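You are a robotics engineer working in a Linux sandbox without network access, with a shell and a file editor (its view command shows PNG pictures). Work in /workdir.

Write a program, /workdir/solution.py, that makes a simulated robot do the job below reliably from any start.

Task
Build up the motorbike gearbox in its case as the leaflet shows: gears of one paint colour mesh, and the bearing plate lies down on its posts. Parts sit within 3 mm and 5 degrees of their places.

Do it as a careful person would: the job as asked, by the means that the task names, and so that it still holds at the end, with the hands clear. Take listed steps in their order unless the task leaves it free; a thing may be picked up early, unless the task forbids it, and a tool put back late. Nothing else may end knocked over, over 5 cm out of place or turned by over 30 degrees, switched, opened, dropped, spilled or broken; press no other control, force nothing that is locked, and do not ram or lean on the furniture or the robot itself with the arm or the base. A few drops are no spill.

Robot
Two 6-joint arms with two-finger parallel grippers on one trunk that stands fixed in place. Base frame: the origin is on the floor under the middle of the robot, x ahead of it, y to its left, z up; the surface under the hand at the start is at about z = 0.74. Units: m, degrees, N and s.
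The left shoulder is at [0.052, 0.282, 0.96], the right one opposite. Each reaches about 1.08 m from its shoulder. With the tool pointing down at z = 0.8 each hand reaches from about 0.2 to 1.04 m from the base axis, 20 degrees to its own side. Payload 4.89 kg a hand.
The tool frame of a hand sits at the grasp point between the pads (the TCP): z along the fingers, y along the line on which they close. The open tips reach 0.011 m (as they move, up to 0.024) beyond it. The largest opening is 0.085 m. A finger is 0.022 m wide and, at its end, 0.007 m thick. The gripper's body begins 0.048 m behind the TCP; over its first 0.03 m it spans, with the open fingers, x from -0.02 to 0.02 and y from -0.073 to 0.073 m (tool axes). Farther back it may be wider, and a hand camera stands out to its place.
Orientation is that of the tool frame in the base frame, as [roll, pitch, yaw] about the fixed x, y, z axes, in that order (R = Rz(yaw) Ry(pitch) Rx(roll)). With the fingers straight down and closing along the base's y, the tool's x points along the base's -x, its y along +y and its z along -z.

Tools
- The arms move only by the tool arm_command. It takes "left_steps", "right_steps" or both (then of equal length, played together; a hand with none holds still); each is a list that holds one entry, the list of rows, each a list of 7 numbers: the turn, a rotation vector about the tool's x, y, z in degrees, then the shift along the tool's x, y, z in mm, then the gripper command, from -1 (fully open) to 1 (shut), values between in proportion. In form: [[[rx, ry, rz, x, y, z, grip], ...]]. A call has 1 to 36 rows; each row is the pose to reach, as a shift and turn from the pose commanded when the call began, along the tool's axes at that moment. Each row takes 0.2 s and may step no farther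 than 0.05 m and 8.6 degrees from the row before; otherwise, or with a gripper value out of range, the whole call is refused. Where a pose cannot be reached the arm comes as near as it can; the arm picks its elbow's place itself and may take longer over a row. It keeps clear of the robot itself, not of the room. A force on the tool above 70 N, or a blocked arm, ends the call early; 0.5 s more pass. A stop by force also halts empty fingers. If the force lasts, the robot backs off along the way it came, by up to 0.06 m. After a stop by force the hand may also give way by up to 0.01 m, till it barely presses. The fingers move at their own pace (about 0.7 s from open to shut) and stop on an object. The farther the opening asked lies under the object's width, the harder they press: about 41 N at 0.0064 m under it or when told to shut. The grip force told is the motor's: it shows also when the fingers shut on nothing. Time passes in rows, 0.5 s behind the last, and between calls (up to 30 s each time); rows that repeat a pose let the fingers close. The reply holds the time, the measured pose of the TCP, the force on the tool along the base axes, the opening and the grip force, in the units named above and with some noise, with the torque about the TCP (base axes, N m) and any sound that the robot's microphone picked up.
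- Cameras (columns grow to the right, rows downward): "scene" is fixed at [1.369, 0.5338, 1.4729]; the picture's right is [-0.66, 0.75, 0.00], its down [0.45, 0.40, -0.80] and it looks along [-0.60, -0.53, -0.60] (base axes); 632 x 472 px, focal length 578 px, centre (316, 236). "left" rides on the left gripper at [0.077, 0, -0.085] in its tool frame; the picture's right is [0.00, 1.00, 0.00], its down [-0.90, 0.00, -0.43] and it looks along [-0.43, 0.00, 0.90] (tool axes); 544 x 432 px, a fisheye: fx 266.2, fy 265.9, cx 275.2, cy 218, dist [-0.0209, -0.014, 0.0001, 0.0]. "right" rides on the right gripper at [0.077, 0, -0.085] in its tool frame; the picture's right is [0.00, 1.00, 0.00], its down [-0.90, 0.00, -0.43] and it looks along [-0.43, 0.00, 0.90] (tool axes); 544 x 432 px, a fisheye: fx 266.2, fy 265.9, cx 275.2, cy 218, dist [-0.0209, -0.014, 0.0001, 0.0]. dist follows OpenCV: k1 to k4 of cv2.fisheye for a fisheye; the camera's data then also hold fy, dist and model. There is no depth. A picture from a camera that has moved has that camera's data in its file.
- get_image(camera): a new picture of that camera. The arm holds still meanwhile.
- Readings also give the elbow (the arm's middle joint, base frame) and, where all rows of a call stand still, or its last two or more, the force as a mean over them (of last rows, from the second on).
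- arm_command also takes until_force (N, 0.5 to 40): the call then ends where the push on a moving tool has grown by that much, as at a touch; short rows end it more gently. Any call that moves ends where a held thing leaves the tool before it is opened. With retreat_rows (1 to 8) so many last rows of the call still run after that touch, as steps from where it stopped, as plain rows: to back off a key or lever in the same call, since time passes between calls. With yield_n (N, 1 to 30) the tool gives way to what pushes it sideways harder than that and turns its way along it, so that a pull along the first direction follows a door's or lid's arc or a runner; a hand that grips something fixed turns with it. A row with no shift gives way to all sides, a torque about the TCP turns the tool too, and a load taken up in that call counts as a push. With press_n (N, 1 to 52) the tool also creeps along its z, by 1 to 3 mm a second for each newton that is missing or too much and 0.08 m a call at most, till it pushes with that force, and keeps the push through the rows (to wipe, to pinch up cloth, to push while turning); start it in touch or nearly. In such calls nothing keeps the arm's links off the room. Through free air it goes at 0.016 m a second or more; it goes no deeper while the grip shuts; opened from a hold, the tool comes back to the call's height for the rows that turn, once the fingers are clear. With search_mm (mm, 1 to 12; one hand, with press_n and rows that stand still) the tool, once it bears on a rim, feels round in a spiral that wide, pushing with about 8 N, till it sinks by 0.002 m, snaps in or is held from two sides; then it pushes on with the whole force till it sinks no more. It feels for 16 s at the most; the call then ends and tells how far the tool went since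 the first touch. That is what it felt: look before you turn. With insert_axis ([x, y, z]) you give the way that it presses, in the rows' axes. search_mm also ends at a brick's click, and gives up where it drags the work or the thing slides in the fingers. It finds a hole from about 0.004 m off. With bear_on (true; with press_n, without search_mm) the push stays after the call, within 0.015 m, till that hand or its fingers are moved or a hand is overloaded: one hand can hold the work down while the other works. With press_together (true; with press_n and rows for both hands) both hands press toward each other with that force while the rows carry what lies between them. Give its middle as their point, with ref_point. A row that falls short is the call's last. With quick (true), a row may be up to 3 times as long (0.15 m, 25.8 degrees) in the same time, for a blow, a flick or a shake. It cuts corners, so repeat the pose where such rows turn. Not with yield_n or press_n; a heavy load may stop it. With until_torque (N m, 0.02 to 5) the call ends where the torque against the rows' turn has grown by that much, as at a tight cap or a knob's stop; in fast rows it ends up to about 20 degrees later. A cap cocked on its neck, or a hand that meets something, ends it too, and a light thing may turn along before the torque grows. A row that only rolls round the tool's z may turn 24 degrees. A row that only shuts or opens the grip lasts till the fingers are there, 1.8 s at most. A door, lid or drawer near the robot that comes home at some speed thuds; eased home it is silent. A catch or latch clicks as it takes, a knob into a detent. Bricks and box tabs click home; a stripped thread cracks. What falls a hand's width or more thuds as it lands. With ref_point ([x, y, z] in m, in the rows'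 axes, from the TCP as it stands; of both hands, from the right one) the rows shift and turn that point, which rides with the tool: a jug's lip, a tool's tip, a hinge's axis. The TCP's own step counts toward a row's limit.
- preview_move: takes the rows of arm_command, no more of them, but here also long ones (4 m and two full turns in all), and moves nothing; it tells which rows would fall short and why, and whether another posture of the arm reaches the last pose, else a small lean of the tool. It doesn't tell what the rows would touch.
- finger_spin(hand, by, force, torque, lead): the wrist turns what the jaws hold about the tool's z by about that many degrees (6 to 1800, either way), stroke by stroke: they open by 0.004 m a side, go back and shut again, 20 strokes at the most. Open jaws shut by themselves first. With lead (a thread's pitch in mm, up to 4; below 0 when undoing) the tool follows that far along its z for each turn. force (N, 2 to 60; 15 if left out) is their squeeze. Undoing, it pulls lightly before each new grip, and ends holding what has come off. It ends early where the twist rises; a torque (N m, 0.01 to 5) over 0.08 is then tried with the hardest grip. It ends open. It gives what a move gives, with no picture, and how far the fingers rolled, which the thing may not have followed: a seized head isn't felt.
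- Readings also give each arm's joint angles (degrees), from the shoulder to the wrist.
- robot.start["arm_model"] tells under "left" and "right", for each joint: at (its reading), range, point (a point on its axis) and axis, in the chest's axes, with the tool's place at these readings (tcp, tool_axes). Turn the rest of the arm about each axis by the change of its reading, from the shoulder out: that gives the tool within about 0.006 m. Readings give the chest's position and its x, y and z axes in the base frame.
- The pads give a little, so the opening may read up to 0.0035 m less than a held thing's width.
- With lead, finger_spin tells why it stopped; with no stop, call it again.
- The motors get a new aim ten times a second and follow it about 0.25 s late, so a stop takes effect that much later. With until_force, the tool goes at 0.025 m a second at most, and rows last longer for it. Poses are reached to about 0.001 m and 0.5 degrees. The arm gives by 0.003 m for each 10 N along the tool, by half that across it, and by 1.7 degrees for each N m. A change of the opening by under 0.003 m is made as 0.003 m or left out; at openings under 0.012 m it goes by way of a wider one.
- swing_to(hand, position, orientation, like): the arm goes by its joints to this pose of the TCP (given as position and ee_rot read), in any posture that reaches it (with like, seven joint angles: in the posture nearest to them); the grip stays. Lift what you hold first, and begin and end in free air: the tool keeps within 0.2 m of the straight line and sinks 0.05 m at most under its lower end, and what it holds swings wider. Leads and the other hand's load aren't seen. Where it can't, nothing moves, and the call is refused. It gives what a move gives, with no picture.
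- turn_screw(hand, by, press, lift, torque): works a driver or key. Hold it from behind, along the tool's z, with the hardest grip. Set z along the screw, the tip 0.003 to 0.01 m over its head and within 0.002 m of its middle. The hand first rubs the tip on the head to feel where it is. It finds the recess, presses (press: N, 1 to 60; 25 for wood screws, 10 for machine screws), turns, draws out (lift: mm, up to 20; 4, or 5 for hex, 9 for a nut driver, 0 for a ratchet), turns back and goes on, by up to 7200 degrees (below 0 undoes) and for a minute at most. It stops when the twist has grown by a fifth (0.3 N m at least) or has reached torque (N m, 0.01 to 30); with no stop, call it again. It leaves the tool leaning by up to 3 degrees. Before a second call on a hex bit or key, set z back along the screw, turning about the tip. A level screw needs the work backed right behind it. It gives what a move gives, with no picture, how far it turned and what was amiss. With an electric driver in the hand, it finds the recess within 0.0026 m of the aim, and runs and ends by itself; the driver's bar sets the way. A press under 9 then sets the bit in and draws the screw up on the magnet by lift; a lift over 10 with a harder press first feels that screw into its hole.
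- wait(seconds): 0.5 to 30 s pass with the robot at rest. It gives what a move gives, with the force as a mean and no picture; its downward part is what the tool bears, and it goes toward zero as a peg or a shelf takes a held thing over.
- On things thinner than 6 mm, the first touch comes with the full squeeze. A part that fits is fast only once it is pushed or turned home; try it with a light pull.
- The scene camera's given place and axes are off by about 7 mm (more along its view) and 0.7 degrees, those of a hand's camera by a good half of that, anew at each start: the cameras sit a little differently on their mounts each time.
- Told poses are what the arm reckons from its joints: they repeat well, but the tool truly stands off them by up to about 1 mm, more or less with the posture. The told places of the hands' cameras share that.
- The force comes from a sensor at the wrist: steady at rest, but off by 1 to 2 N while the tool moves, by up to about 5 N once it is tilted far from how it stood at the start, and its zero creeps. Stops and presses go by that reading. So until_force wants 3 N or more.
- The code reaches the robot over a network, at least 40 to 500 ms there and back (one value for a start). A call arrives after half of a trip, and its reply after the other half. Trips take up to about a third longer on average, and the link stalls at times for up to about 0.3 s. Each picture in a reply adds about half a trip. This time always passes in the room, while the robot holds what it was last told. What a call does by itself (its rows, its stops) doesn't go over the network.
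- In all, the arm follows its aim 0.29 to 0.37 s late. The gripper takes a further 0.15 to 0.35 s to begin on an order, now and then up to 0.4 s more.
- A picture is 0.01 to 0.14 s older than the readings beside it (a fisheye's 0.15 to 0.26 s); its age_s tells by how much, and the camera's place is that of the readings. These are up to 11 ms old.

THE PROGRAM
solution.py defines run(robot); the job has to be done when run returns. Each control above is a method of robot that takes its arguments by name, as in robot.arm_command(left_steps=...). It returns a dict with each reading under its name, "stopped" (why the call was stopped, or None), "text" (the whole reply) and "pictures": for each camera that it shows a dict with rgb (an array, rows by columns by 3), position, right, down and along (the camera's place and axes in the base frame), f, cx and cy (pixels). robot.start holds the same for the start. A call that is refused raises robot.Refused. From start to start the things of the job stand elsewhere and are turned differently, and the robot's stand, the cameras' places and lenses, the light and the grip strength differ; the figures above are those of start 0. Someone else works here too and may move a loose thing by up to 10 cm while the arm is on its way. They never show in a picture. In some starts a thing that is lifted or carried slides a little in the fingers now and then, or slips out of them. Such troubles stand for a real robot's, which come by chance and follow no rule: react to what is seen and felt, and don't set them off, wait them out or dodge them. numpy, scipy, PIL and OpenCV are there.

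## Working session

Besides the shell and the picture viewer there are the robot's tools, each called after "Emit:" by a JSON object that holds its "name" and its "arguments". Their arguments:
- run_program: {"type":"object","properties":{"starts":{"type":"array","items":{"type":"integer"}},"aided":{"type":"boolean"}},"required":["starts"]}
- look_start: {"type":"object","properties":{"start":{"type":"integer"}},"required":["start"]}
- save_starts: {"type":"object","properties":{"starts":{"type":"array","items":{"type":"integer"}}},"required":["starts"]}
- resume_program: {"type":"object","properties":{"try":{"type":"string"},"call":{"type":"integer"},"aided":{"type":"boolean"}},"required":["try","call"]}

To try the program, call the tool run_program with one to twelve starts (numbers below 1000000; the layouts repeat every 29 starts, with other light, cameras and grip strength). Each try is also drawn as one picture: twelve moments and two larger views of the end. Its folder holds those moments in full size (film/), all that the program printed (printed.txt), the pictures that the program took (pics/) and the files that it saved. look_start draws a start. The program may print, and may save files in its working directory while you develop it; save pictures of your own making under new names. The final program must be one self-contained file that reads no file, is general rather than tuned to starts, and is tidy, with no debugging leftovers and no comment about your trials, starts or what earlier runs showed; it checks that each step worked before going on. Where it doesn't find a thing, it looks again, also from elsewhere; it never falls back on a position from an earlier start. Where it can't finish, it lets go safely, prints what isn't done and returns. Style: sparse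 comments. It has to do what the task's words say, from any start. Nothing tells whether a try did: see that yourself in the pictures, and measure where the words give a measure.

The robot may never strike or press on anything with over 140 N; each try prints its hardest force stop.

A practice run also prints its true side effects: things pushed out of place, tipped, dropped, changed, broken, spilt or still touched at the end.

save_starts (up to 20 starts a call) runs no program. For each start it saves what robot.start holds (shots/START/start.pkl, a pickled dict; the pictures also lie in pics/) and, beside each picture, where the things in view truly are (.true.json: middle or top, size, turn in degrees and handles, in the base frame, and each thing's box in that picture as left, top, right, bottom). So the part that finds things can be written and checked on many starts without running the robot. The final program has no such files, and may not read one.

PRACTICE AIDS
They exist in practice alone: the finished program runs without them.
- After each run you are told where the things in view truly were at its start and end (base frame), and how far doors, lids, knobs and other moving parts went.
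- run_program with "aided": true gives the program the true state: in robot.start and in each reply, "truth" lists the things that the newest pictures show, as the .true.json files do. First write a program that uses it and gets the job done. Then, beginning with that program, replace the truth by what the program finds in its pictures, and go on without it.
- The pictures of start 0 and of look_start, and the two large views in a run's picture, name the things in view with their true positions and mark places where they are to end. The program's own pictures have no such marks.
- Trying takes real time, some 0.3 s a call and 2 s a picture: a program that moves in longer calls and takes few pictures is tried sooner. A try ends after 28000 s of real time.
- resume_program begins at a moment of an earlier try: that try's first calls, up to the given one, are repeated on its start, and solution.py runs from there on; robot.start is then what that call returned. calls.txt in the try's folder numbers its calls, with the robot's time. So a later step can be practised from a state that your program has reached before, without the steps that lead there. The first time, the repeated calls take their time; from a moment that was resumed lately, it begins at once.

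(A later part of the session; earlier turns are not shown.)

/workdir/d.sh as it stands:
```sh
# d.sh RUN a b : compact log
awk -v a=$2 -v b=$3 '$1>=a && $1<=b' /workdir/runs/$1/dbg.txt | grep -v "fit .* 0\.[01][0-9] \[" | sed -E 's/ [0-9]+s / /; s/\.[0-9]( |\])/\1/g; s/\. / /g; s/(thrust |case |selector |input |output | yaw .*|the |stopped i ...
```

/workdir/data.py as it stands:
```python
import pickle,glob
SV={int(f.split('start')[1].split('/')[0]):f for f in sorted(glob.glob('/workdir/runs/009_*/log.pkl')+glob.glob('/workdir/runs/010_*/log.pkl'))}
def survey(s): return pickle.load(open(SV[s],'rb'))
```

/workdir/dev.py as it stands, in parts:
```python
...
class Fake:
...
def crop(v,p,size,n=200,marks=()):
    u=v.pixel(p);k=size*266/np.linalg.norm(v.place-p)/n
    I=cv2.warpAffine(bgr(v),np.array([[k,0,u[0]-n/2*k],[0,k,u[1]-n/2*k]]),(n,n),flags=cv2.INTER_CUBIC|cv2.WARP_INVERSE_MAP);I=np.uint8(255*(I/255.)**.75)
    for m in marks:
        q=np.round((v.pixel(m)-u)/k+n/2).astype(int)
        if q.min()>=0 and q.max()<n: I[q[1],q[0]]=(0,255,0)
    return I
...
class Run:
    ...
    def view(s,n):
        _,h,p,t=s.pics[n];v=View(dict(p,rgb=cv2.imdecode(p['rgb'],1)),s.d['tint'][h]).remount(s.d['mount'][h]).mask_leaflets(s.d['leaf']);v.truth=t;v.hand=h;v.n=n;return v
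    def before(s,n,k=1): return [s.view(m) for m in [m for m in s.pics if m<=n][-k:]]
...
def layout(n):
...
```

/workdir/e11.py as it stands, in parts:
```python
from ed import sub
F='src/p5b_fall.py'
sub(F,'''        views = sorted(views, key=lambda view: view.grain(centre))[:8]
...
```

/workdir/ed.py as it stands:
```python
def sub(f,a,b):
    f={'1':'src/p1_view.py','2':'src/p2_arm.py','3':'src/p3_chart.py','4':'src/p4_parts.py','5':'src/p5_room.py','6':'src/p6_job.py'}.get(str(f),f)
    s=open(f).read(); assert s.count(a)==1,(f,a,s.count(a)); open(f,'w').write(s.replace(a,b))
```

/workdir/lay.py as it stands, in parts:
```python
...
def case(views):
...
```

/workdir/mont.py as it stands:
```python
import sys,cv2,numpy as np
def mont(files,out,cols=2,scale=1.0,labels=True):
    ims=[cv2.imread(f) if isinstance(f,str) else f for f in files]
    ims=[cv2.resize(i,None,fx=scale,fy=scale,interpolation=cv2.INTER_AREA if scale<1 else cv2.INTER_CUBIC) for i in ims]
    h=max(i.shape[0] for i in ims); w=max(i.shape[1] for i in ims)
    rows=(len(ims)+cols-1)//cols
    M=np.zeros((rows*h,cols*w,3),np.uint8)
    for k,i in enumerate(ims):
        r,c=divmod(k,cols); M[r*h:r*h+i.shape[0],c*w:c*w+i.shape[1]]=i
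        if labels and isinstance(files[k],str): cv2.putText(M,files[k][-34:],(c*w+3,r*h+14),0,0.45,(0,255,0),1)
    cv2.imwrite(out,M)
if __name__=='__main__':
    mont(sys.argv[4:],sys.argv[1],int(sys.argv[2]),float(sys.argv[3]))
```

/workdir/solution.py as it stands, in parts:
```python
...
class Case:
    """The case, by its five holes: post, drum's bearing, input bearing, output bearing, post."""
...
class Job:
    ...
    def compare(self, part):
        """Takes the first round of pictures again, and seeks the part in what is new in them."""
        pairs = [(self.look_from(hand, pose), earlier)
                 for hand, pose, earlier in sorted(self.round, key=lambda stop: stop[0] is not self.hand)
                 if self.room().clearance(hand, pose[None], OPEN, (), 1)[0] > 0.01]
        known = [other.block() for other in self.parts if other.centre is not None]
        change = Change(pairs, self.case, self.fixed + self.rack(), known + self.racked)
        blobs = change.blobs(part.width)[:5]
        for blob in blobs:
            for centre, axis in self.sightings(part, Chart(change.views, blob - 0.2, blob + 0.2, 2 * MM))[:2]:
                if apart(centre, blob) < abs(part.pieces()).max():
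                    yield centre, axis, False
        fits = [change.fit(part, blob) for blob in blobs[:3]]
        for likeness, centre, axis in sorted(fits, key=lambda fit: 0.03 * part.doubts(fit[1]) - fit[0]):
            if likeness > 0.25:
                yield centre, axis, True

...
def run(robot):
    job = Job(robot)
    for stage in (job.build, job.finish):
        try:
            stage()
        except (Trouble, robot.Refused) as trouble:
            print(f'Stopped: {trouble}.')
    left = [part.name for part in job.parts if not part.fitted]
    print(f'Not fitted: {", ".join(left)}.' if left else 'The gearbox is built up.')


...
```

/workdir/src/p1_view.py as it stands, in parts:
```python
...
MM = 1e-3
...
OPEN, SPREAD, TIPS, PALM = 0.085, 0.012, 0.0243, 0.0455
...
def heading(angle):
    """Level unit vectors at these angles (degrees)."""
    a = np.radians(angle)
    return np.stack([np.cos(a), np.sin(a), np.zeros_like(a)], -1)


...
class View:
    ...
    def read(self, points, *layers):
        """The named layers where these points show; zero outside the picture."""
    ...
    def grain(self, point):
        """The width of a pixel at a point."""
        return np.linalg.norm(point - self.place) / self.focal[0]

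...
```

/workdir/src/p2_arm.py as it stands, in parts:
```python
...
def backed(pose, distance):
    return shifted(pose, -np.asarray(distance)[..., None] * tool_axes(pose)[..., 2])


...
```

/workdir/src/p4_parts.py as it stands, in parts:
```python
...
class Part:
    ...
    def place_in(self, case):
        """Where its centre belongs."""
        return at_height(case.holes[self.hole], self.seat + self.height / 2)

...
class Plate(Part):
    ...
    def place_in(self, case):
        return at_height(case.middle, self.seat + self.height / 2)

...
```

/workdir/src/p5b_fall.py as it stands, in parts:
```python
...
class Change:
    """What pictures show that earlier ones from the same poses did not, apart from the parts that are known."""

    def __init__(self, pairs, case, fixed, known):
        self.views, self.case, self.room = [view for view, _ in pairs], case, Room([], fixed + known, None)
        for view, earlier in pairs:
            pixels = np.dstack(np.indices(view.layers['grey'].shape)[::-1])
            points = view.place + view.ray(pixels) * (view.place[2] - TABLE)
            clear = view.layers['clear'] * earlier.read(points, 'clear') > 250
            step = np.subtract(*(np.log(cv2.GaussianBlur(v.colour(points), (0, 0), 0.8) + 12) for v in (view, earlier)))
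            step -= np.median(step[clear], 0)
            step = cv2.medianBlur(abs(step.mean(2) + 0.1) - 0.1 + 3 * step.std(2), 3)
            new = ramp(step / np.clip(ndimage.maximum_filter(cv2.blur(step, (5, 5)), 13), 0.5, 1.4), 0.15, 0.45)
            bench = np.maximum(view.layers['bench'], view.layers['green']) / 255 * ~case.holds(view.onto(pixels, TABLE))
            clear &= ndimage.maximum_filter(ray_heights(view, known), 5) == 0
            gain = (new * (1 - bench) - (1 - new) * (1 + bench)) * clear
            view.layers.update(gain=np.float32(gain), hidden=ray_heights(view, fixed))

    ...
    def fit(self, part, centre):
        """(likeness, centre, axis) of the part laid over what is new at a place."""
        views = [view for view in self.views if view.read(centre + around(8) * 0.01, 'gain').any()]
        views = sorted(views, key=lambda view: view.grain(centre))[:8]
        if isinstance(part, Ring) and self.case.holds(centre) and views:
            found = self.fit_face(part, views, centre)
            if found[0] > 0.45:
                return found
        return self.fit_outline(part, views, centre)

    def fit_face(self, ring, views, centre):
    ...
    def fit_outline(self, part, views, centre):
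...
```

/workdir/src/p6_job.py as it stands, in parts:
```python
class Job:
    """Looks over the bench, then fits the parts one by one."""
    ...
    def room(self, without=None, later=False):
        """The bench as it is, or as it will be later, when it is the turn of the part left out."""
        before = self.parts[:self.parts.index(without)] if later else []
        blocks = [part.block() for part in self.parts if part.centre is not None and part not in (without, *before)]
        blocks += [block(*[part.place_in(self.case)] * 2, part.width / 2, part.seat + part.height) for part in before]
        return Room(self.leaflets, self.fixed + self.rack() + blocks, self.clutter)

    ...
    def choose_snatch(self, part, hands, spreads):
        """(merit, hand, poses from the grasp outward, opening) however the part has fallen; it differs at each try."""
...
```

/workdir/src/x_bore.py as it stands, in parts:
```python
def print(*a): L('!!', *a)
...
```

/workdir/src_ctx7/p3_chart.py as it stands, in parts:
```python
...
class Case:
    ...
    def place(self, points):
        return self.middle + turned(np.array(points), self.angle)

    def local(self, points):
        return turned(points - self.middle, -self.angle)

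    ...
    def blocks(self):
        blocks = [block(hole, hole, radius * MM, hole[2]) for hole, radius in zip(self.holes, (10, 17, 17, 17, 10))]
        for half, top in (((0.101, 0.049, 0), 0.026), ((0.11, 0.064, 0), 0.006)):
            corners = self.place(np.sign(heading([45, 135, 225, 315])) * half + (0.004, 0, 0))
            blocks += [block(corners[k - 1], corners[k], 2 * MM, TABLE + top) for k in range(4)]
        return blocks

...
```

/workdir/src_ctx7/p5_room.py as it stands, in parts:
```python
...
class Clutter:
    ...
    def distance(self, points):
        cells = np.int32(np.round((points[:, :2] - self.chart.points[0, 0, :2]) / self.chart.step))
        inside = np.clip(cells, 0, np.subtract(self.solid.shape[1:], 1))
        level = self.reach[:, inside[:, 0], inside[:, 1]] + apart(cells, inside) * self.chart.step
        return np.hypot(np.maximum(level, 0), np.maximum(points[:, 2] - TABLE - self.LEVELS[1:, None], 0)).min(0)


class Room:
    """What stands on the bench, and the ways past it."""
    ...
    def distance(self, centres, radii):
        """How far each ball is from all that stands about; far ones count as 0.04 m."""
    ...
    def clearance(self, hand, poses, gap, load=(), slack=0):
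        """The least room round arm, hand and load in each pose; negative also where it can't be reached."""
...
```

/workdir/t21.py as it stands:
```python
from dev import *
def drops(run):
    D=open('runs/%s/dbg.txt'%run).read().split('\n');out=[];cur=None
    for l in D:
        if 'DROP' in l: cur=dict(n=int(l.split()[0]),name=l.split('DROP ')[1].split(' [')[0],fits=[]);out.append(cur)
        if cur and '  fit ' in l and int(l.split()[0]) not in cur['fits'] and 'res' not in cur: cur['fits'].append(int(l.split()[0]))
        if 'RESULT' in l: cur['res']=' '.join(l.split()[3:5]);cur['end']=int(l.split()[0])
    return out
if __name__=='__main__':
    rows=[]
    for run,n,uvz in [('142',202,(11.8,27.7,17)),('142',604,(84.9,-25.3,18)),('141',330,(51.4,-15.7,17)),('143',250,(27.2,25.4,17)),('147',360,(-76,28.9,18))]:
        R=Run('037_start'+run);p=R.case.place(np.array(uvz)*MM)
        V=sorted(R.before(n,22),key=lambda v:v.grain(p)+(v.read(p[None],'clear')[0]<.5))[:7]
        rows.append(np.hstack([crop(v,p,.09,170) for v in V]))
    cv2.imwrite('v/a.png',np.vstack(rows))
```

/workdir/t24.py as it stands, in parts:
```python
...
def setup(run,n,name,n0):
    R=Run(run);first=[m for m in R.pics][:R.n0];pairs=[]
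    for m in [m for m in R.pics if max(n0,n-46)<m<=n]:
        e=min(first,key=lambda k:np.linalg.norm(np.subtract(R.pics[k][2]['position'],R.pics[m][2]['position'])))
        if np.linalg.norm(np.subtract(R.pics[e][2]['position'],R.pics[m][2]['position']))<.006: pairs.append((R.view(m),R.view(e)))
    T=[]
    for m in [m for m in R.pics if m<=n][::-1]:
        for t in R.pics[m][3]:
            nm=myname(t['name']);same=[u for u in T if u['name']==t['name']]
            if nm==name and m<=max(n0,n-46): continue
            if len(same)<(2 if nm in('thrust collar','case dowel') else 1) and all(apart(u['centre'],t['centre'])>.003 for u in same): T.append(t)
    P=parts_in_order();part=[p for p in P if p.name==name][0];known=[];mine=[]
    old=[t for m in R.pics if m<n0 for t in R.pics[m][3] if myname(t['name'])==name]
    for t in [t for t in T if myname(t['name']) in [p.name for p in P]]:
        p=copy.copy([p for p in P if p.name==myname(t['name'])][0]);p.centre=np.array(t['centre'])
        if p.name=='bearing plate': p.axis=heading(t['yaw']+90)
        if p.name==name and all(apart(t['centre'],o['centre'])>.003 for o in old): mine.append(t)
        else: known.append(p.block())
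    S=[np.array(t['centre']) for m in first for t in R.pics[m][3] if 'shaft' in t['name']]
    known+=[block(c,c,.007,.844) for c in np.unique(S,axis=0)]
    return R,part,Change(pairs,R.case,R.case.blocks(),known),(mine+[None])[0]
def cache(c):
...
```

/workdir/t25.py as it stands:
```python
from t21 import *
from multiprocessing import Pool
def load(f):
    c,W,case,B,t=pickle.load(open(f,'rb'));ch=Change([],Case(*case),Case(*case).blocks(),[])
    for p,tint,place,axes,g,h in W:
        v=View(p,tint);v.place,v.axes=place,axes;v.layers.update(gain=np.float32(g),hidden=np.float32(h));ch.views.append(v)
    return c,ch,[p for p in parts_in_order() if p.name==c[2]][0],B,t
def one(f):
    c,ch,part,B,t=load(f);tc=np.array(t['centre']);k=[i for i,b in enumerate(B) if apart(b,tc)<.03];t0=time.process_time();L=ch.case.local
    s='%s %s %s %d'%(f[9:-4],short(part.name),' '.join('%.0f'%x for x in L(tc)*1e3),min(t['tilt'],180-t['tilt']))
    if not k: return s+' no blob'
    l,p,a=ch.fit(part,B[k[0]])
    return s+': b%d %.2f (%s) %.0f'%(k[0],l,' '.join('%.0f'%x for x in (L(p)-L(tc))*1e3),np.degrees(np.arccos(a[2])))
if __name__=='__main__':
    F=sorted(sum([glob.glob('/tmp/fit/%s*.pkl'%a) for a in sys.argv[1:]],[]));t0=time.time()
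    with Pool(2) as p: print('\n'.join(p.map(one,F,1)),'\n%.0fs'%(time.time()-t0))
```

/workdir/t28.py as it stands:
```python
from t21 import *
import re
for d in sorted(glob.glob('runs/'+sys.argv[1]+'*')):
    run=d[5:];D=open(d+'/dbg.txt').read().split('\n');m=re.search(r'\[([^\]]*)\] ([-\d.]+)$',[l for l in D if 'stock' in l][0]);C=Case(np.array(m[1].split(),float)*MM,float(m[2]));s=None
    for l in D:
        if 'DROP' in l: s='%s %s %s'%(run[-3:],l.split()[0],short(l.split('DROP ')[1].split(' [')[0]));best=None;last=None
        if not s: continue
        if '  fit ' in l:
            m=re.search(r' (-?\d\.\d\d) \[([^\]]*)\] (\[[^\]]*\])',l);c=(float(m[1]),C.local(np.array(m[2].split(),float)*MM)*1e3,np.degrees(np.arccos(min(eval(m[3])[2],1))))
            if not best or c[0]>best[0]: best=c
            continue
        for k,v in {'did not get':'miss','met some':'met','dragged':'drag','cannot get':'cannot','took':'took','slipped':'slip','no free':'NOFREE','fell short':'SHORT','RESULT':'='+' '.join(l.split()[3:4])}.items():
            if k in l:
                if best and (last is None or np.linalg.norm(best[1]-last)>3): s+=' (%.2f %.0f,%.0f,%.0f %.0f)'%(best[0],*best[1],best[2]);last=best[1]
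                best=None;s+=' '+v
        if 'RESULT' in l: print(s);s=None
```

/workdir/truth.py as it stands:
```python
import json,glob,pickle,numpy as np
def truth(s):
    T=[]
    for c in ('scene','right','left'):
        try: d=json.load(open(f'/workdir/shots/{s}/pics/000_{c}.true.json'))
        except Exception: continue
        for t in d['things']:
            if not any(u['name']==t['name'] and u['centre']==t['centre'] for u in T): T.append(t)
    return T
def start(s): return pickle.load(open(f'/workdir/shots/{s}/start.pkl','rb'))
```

Emit:
{"name": "run_program", "arguments": {"starts": [141,142,143,145,146,147,151], "aided": true}}

```text
start 141: the program ran to its end; ended at 3312 s after 1363 calls; force stops 0; side effects: none; picture: runs/040_start141/film.png
truly, at the start (base frame, m): input shaft middle [0.775, 0.079, 0.795], turned 92.0 degrees; output shaft middle [0.83, 0.081, 0.795], turned 92.0 degrees; selector drum middle [0.785, 0.154, 0.789], turned -118.0 degrees; first input gear middle [0.795, -0.229, 0.746], turned -28.0 degrees; first output gear middle [0.742, -0.306, 0.746], turned -149.0 degrees; second input gear middle [0.935, -0.104, 0.746], turned 135.0 degrees; second output gear middle [0.619, -0.198, 0.746], turned 101.0 degrees; third input gear middle [0.649, 0.002, 0.746], turned -119.0 degrees; third output gear middle [0.965, 0.004, 0.746], turned 79.0 degrees; fourth input gear middle [0.886, -0.342, 0.746], turned 150.0 degrees; fourth output gear middle [0.862, -0.248, 0.746], turned -160.0 degrees; thrust collar middle [0.989, 0.151, 0.745], turned -48.0 degrees; case dowel middle [0.679, -0.112, 0.753], turned -96.0 degrees; thrust collar middle [0.642, 0.132, 0.745], turned 79.0 degrees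; case dowel middle [0.706, 0.186, 0.753], turned 174.0 degrees; bearing plate middle [0.887, 0.253, 0.745], turned 75.0 degrees
truly, at the end (base frame, m):

start 142: the program ran to its end; ended at 2423 s after 1151 calls; force stops 0; side effects: none; picture: runs/040_start142/film.png
truly, at the start (base frame, m): input shaft middle [0.776, -0.052, 0.795], turned -93.0 degrees; output shaft middle [0.721, -0.049, 0.795], turned -93.0 degrees; selector drum middle [0.872, -0.127, 0.789], turned -159.0 degrees; first input gear middle [0.474, 0.15, 0.746], turned -153.0 degrees; first output gear middle [0.472, 0.333, 0.746], turned 5.0 degrees; second input gear middle [0.765, 0.322, 0.746], turned 80.0 degrees; second output gear middle [0.847, 0.289, 0.746], turned -89.0 degrees; third input gear middle [0.794, 0.019, 0.746], turned -6.0 degrees; third output gear middle [0.639, 0.302, 0.746], turned -55.0 degrees; fourth input gear middle [0.806, 0.083, 0.746], turned 168.0 degrees; fourth output gear middle [0.83, 0.173, 0.746], turned 129.0 degrees; thrust collar middle [0.567, 0.034, 0.745], turned 153.0 degrees; case dowel middle [0.774, 0.166, 0.753], turned -175.0 degrees; thrust collar middle [0.571, 0.136, 0.745], turned 43.0 degrees; case dowel middle [0.751, 0.059, 0.759], turned -54.0 degrees; bearing plate middle [0.659, -0.187, 0.745], turned 65.0 degrees
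truly, at the end (base frame, m): input shaft middle [0.695, 0.128, 0.801], turned 34.0 degrees; output shaft middle [0.728, 0.151, 0.76], turned 173.0 degrees; selector drum middle [0.872, -0.127, 0.789], turned -159.0 degrees; first input gear middle [0.544, 0.103, 0.746], turned 77.0 degrees; first output gear middle [0.472, 0.333, 0.746], turned 5.0 degrees; second input gear middle [0.816, 0.157, 0.746], turned 5.0 degrees; second output gear middle [0.725, 0.303, 0.746], turned -169.0 degrees; third input gear middle [0.585, 0.072, 0.746], turned -124.0 degrees; third output gear middle [0.487, 0.064, 0.746], turned -148.0 degrees; fourth input gear middle [0.806, 0.083, 0.746], turned 168.0 degrees; fourth output gear middle [0.546, 0.243, 0.746], turned 129.0 degrees; thrust collar middle [0.513, 0.003, 0.745], turned -111.0 degrees; case dowel middle [0.794, 0.191, 0.745], turned -17.0 degrees; thrust collar middle [0.574, 0.182, 0.745], turned 57.0 degrees; case dowel middle [0.516, 0.152, 0.753], turned -54.0 degrees; bearing plate middle [0.659, -0.187, 0.745], turned 65.0 degrees

start 143: the program ran to its end; ended at 2094 s after 1057 calls; force stops 1, the hardest at 70 N; side effects: none; picture: runs/040_start143/film.png
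truly, at the start (base frame, m): input shaft middle [0.625, 0.165, 0.795], turned 91.0 degrees; output shaft middle [0.68, 0.166, 0.795], turned 91.0 degrees; selector drum middle [0.604, 0.079, 0.789], turned -26.0 degrees; first input gear middle [0.859, 0.025, 0.746], turned -93.0 degrees; first output gear middle [0.678, -0.236, 0.746], turned -66.0 degrees; second input gear middle [0.582, -0.119, 0.746], turned 43.0 degrees; second output gear middle [0.494, -0.245, 0.746], turned 110.0 degrees; third input gear middle [0.583, -0.011, 0.746], turned -109.0 degrees; third output gear middle [0.99, -0.135, 0.746], turned 3.0 degrees; fourth input gear middle [0.588, -0.222, 0.746], turned -32.0 degrees; fourth output gear middle [0.827, -0.197, 0.746], turned -77.0 degrees; thrust collar middle [1.012, -0.238, 0.745], turned 54.0 degrees; case dowel middle [0.874, -0.024, 0.753], turned -116.0 degrees; thrust collar middle [0.839, -0.101, 0.745], turned -100.0 degrees; case dowel middle [0.812, -0.032, 0.753], turned -18.0 degrees; bearing plate middle [0.671, 0.303, 0.745], turned -131.0 degrees
truly, at the end (base frame, m): input shaft middle [0.711, -0.015, 0.801], turned 20.0 degrees; output shaft middle [0.71, 0.026, 0.801], turned 101.0 degrees; selector drum middle [0.604, 0.079, 0.789], turned -26.0 degrees; first input gear middle [0.711, -0.015, 0.783], turned -96.0 degrees; first output gear middle [0.71, 0.026, 0.783], turned -30.0 degrees; second input gear middle [0.808, 0.058, 0.746], turned 50.0 degrees; second output gear middle [0.709, 0.026, 0.795], turned 84.0 degrees; third input gear middle [0.678, -0.002, 0.765], turned 32.0 degrees; third output gear middle [0.833, -0.159, 0.746], turned 8.0 degrees; fourth input gear middle [0.588, -0.222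, 0.746], turned -32.0 degrees; fourth output gear middle [0.71, -0.218, 0.746], turned 160.0 degrees; thrust collar middle [0.741, -0.159, 0.745], turned 59.0 degrees; case dowel middle [0.832, -0.039, 0.753], turned -116.0 degrees; thrust collar middle [0.59, -0.099, 0.745], turned -26.0 degrees; case dowel middle [0.678, -0.162, 0.745], turned 46.0 degrees; bearing plate middle [0.671, 0.303, 0.745], turned -131.0 degrees

start 145: the program ran to its end; ended at 1494 s after 708 calls; force stops 0; side effects: none; picture: runs/040_start145/film.png
truly, at the start (base frame, m): input shaft middle [0.61, 0.133, 0.795], turned 82.0 degrees; output shaft middle [0.664, 0.125, 0.795], turned 82.0 degrees; selector drum middle [0.921, 0.174, 0.789], turned -124.0 degrees; first input gear middle [0.545, -0.251, 0.746], turned -178.0 degrees; first output gear middle [0.925, -0.139, 0.746], turned 167.0 degrees; second input gear middle [0.697, -0.306, 0.746], turned 141.0 degrees; second output gear middle [0.588, -0.018, 0.746], turned -135.0 degrees; third input gear middle [0.476, -0.354, 0.746], turned -78.0 degrees; third output gear middle [0.58, -0.141, 0.746], turned 57.0 degrees; fourth input gear middle [0.879, 0.021, 0.746], turned 153.0 degrees; fourth output gear middle [0.754, -0.227, 0.746], turned 151.0 degrees; thrust collar middle [0.777, -0.027, 0.745], turned -24.0 degrees; case dowel middle [0.865, -0.056, 0.753], turned 180.0 degrees; thrust collar middle [0.802, -0.088, 0.745], turned -178.0 degrees; case dowel middle [0.784, -0.143, 0.753], turned -119.0 degrees; bearing plate middle [0.782, 0.272, 0.745], turned 20.0 degrees
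truly, at the end (base frame, m):

start 146: the program ran to its end; ended at 2256 s after 1114 calls; force stops 0; side effects: none; picture: runs/040_start146/film.png
truly, at the start (base frame, m): input shaft middle [0.783, -0.182, 0.795], turned -79.0 degrees; output shaft middle [0.729, -0.192, 0.795], turned -79.0 degrees; selector drum middle [0.75, -0.328, 0.789], turned 114.0 degrees; first input gear middle [0.501, -0.102, 0.746], turned 35.0 degrees; first output gear middle [0.563, 0.152, 0.746], turned 174.0 degrees; second input gear middle [0.536, -0.039, 0.746], turned -58.0 degrees; second output gear middle [0.879, 0.022, 0.746], turned 42.0 degrees; third input gear middle [0.868, 0.276, 0.746], turned 128.0 degrees; third output gear middle [0.614, -0.057, 0.746], turned -164.0 degrees; fourth input gear middle [0.74, 0.25, 0.746], turned -44.0 degrees; fourth output gear middle [0.527, 0.262, 0.746], turned 34.0 degrees; thrust collar middle [0.863, -0.177, 0.745], turned -70.0 degrees; case dowel middle [0.558, -0.291, 0.753], turned -124.0 degrees; thrust collar middle [0.872, -0.051, 0.745], turned 146.0 degrees; case dowel middle [0.619, 0.044, 0.753], turned -25.0 degrees; bearing plate middle [0.781, -0.265, 0.745], turned 6.0 degrees
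truly, at the end (base frame, m):

start 147: the program ran to its end; ended at 2388 s after 1092 calls; force stops 0; side effects: none; picture: runs/040_start147/film.png
truly, at the start (base frame, m): input shaft middle [0.691, 0.037, 0.795], turned 88.0 degrees; output shaft middle [0.746, 0.034, 0.795], turned 88.0 degrees; selector drum middle [0.924, -0.06, 0.789], turned -129.0 degrees; first input gear middle [0.954, -0.215, 0.746], turned -31.0 degrees; first output gear middle [0.727, -0.42, 0.746], turned -5.0 degrees; second input gear middle [0.765, -0.327, 0.746], turned -162.0 degrees; second output gear middle [0.632, -0.407, 0.746], turned 71.0 degrees; third input gear middle [0.673, -0.335, 0.746], turned -117.0 degrees; third output gear middle [0.907, -0.438, 0.746], turned -128.0 degrees; fourth input gear middle [0.655, -0.15, 0.746], turned 143.0 degrees; fourth output gear middle [0.653, -0.244, 0.746], turned 119.0 degrees; thrust collar middle [0.899, -0.255, 0.745], turned -134.0 degrees; case dowel middle [0.71, -0.142, 0.753], turned -58.0 degrees; thrust collar middle [0.719, -0.272, 0.745], turned -17.0 degrees; case dowel middle [0.657, -0.081, 0.753], turned -11.0 degrees; bearing plate middle [0.823, 0.174, 0.745], turned 152.0 degrees
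truly, at the end (base frame, m):

start 151: the program ran to its end; ended at 1798 s after 886 calls; force stops 0; side effects: none; picture: runs/040_start151/film.png
truly, at the start (base frame, m): input shaft middle [0.632, 0.097, 0.795], turned 91.0 degrees; output shaft middle [0.687, 0.098, 0.795], turned 91.0 degrees; selector drum middle [0.579, 0.025, 0.789], turned -154.0 degrees; first input gear middle [0.948, -0.153, 0.746], turned 136.0 degrees; first output gear middle [0.766, -0.337, 0.746], turned -78.0 degrees; second input gear middle [0.871, -0.161, 0.746], turned 142.0 degrees; second output gear middle [0.58, -0.222, 0.746], turned 77.0 degrees; third input gear middle [0.642, -0.324, 0.746], turned -44.0 degrees; third output gear middle [0.891, -0.232, 0.746], turned -66.0 degrees; fourth input gear middle [0.605, -0.136, 0.746], turned 21.0 degrees; fourth output gear middle [0.988, -0.248, 0.746], turned 8.0 degrees; thrust collar middle [0.789, -0.249, 0.745], turned 35.0 degrees; case dowel middle [0.691, 0.153, 0.753], turned -161.0 degrees; thrust collar middle [0.856, -0.034, 0.745], turned 107.0 degrees; case dowel middle [0.63, -0.036, 0.753], turned -42.0 degrees; bearing plate middle [0.628, 0.25, 0.745], turned 88.0 degrees
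truly, at the end (base frame, m): input shaft middle [0.726, -0.08, 0.801], turned 22.0 degrees; output shaft middle [0.725, -0.038, 0.801], turned 92.0 degrees; selector drum middle [0.696, -0.078, 0.801], turned -132.0 degrees; first input gear middle [0.845, -0.104, 0.746], turned 171.0 degrees; first output gear middle [0.725, -0.039, 0.783], turned -69.0 degrees; second input gear middle [0.844, 0.015, 0.746], turned -68.0 degrees; second output gear middle [0.634, -0.015, 0.748], turned 154.0 degrees; third input gear middle [0.678, -0.253, 0.759], turned 2.0 degrees; third output gear middle [0.893, -0.234, 0.746], turned -66.0 degrees; fourth input gear middle [0.618, -0.135, 0.746], turned 52.0 degrees; fourth output gear middle [0.785, -0.254, 0.746], turned 13.0 degrees; thrust collar middle [0.576, -0.074, 0.745], turned 79.0 degrees; case dowel middle [0.818, -0.04, 0.745], turned 91.0 degrees; thrust collar middle [0.545, 0.196, 0.745], turned -117.0 degrees; case dowel middle [0.725, -0.224, 0.745], turned 30.0 degrees; bearing plate middle [0.628, 0.25, 0.745], turned 88.0 degrees
```

```bash
cd /workdir; python3 t28.py 040; grep -h "passed its" runs/040_*/all.txt | cut -c1-170
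```

```text
141 150 reinge (1.01 73,27,25 24) miss (1.09 71,26,18 0) took =OK
141 311 whinge (0.57 -9,32,18 14) met met drag (0.80 -23,32,18 16) took =OK
141 529 cado (0.58 3,-17,20 88) cannot (0.64 -212,219,18 32) took slip (0.64 -202,203,7 83) miss (0.50 2,-17,20 79) took =OK
141 748 cado (0.63 -16,35,18 88) took =OK
141 831 blouge (0.68 27,37,28 31) took =OK
141 903 yeouge (1.34 -35,32,34 11) took =OK
141 976 blinge (0.41 59,-27,22 8) met (0.37 71,-28,21 0) met (0.39 62,-26,20 0) drag (0.43 59,-27,21 0) drag (0.35 74,-28,20 0) met (0.32 65,-27,20 0) cannot (0.35 70,-28,21 0) met (0.45 61,-27,20 0) met =NO
142 120 thco (1.13 -63,34,17 0) took =OK
142 194 oush (0.46 166,85,55 11) miss miss drag (0.47 -2,33,16 87) drag (0.52 -17,35,17 88) drag drag drag (0.52 -30,36,16 88) drag =NO
142 602 reinge =OK
142 621 whinge =OK
142 641 thco (1.18 30,34,17 0) slip (1.15 31,31,17 0) miss miss drag (1.19 63,30,16 0) took =OK
142 907 yeinge =OK
142 971 yeouge (0.81 -37,79,10 8) took =OK
142 1042 reouge (1.23 65,-28,25 20) miss (1.20 78,-33,26 24) took =OK
143 230 yeinge (1.08 75,-26,18 0) took =OK
143 302 reinge (0.65 27,35,26 28) met slip met drag (0.69 19,33,25 24) slip (0.67 16,32,25 24) slip slip (0.78 11,33,25 26) slip =NO
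143 718 thco (0.89 -9,-34,16 0) took =OK
143 791 cado (0.63 -53,35,17 90) took =OK
143 884 blouge (0.88 -0,-37,27 32) miss (1.00 -10,-36,27 30) miss (1.20 -23,-33,26 26) took =OK
145 116 oush (0.81 78,34,62 0) took =OK
145 187 yeinge (1.13 15,27,18 8) took =OK
145 259 thco (1.06 -27,-28,17 0) took =OK
145 380 cado =OK
145 471 blouge (1.22 30,-31,35 11) took =OK
145 543 reouge (0.92 -5,26,33 43) took =OK
145 617 yeouge (1.26 -38,31,35 11) took =OK
145 692 sedr =OK
146 107 reinge (1.09 -35,-27,27 33) took =OK
146 178 whinge (0.68 -77,-26,17 8) took =OK
146 248 yeinge (1.05 -76,-27,18 0) took =OK
146 322 thco (1.11 -8,-30,16 0) took =OK
146 391 thco (1.00 21,28,16 0) took =OK
146 464 oush (0.79 -20,28,60 0) took =OK
146 536 cado (0.75 81,37,18 87) drag (0.80 66,28,17 88) took =OK
146 657 cado (0.74 67,35,18 86) took =OK
146 727 yeouge (1.31 84,45,32 0) took =OK
146 799 reouge (1.20 -56,-32,35 11) took =OK
146 870 blinge (1.11 43,38,28 31) took =OK
146 940 whouge (0.79 -51,36,34 8) took =OK
146 1009 blouge (1.13 -37,35,27 27) took slip =OK
147 216 thco =OK
147 236 yeinge (0.89 -61,-33,23 31) took =OK
147 309 thco (0.84 77,16,24 89) cannot cannot cannot =MISSING
147 491 reinge (0.43 82,31,24 20) took =OK
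147 580 cado (0.75 -78,21,16 90) cannot cannot cannot drag drag drag drag met =NO
147 978 blouge (0.90 74,-30,24 24) SHORT (0.91 79,-31,25 24) took =OK
151 151 thco (1.05 -13,28,16 0) met took =OK
151 268 reinge (0.36 71,27,30 79) met took =OK
151 400 thco (0.86 69,38,25 52) took =OK
151 472 yeinge (1.19 -43,-33,25 28) took =OK
151 545 cado =OK
151 572 cado took =OK
151 620 yeouge =OK
151 650 blinge (0.90 77,31,26 26) miss miss (0.83 74,31,26 24) drag took =OK
151 871 sedr =OK
940 l 1 [-0.   0.1 -0.1  0.1 -0.1 -4.2  1. ] until_force=25 -> [747.6  -8.6 802.2] [-179.7, 0.2, 167.9] [0.8, 2.0, 3.3] 0.0172 stopped in row 1 (left hand): the force on 
```

```bash
cd /workdir; cat > t29.py <<'E'
from t21 import *
rows=[]
for run,n,uvz in [('141',1026,(65,-27,22)),('141',622,(-212,219,18)),('142',260,(166,85,55)),('142',500,(-30,36,16))]:
    R=Run('040_start'+run);p=R.case.place(np.array(uvz)*MM)
    V=sorted(R.before(n,18),key=lambda v:v.grain(p)+(v.read(p[None],'clear')[0]<.5))[:7]
    rows.append(np.hstack([crop(v,p,.13,160) for v in V]))
cv2.imwrite('v/a.png',np.vstack(rows))
E
rm -f v/a.png; python3 t29.py; sh d.sh 040_start142 194 330 | head; grep -h "fell short" runs/040_start147/dbg.txt | cut -c1-200
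```

```text
194 DROP shaft [60 27 0 ]
242 fit shaft 0.41 [725 123 758] [-0.11, -0.99, 0.05] true[ 0 -0 1] tilt 93
242 fit shaft 0.42 [726 123 759] [-0.12, -0.99, 0.04] true[-0 -0 0] tilt 93
242 fit shaft 0.46 [770 -48 795] [0.14, -0.13, 0.98] true[-44 171 -35] tilt 93
251 !! fingers did not get shaft
292 fit shaft 0.40 [725 123 757] [-0.12, -0.99, 0.05] true[ 0 -0 2] tilt 93
292 fit shaft 0.40 [725 123 758 ] [-0.11, -0.99, 0.06] true[ 0 -0 2 ] tilt 93
292 fit shaft 0.45 [771 -48 794] [0.13, -0.13, 0.98] true[-45 171 -34] tilt 93
301 !! fingers did not get shaft
1037 2266s !! the right arm fell short of its aim (out of reach)
```

View /workdir/v/a.png

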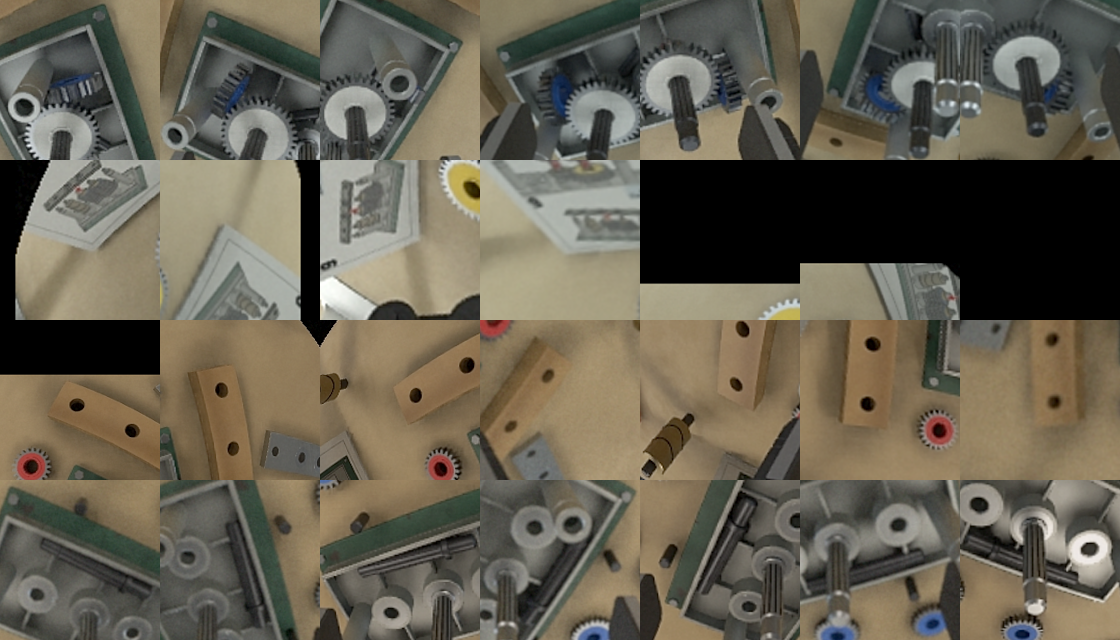

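```bash
cd /workdir && cat > t30.py <<'E'
from dev import *
R=Run('040_start141')
for q in [(-212,219,18),(-202,203,7)]: print(Room(R.d['leaf'],[],None).distance(R.case.place(np.array(q)*MM)[None],0))
j=Job(Fake());j.case,j.leaflets=layout(26);j.fixed=j.case.blocks();j.rack_block=[];p=j.parts[0];p.centre=p.place_in(j.case);p=j.parts[1];p.askew=True;p.axis=heading(j.case.angle)
for u in (-30,-25,0,5,40,45):
    for v in (27,30):
        p.centre=j.case.place(np.array([u,v,20])*MM);m,h,w,o=j.choose_snatch(p,j.hands,(SPREAD,SPREAD/2))
        print(u,v,'%.0f free %.1f'%(m,1e3*j.room(p).clearance(h,w,o).min()),w[0,4],(j.case.local(backed(w[0],-.024)[:3])*1e3).round(),end=' | ')
E
python3 t30.py
```

```text
[-0.003]
[0.003]
-30 27 -inf free -14.5 -45.0 [-56.  27.  28.] | -30 30 -inf free -14.5 -45.0 [-56.  30.  28.] | -25 27 -inf free -15.0 -45.0 [-51.  27.  28.] | -25 30 -inf free -15.0 -45.0 [-51.  30.  28.] | 0 27 -inf free -11.5 -45.0 [-26.  27.  28.] | 0 30 -inf free -11.5 -45.0 [-26.  30.  28.] | 5 27 -inf free -9.7 -45.0 [-21.  27.  28.] | 5 30 -inf free -9.7 -45.0 [-21.  30.  28.] | 40 27 -3 free -1.0 15.0 [47. 31. 17.] | 40 30 -3 free -1.5 15.0 [47. 34. 19.] | 45 27 -inf free -20.0 -45.0 [19. 27. 28.] | 45 30 -inf free -17.0 -45.0 [19. 30. 28.] | 
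```

```bash
cd /workdir && python3 - <<'E'
from ed import sub
F='src/p5b_fall.py'
sub(F,'''    def __init__(self, pairs, case, fixed, known):
        self.views, self.case, self.room = [view for view, _ in pairs], case, Room([], fixed + known, None)''','''    def __init__(self, pairs, case, leaflets, fixed, known):
        self.views, self.case, self.room = [view for view, _ in pairs], case, Room(leaflets, fixed + known, None)''')
sub(F,"clear = view.layers['clear'] * earlier.read(points, 'clear') > 250","clear = ndimage.minimum_filter(view.layers['clear'] * earlier.read(points, 'clear'), 11) > 250")
sub(F,'''        return self.fit_outline(part, views, centre)
''','''        likeness, centre, axis = self.fit_outline(part, views, centre)
        return likeness * (self.room.distance(centre[None], 0)[0] > 0), centre, axis
''')
sub(6,"Change(pairs, self.case, self.fixed","Change(pairs, self.case, self.leaflets, self.fixed")
sub(6,'''            stage()
        except (Trouble, robot.Refused) as trouble:''','''            stage()
        except Exception as trouble:''')
sub('t25.py',"Change([],Case(*case),","Change([],Case(*case),[],")
sub('t24.py',"Change(pairs,R.case,","Change(pairs,R.case,R.d['leaf'],")
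E
sh mk.sh; OMP_NUM_THREADS=1 python3 t25.py 142 147; python3 -m pyflakes solution.py 2>&1 | head; awk 'length>130' solution.py | wc -l; wc -l solution.py; timeout 500 python3 kin.py 21 2>&1 | tail -3
```

```text
142_0202 thco 12 29 17 0: b0 0.86 (-1 1 0) 3
142_0349 thco 12 29 17 0: b0 0.82 (-1 1 -0) 2
142_0604 whinge 80 -30 18 0: b0 0.65 (-1 -0 -1) 6
142_0746 whinge 85 -25 18 0: b0 0.69 (-1 0 -0) 12
142_1020 reouge -29 -34 27 25: b0 1.14 (0 -1 -0) 24
142_1098 yeinge 61 -33 36 25: b0 1.13 (-0 0 1) 25
142_1233 yeinge 55 -29 18 0: b0 0.68 (-1 -0 -1) 3
147_0259 reinge -38 33 25 28: b0 1.13 (-0 -0 0) 28
147_0355 yeinge -60 24 29 90: b0 0.36 (-5 -1 -0) 76
147_0507 yeinge -68 29 29 90: b0 0.65 (3 -1 -0) 62
147_0805 thco -30 -23 17 0: b0 0.94 (-0 -1 -1) 3 
5s
python3.13: No module named pyflakes
3
1892 solution.py
21 341 15s <sweep cado 98@-130 yaw-40 lean45> insh:l-10 insh:r oush:r yeouge:r-15 reouge:r+25 cado:r+30 sedr:r+5 bepl:l bepl:r
```

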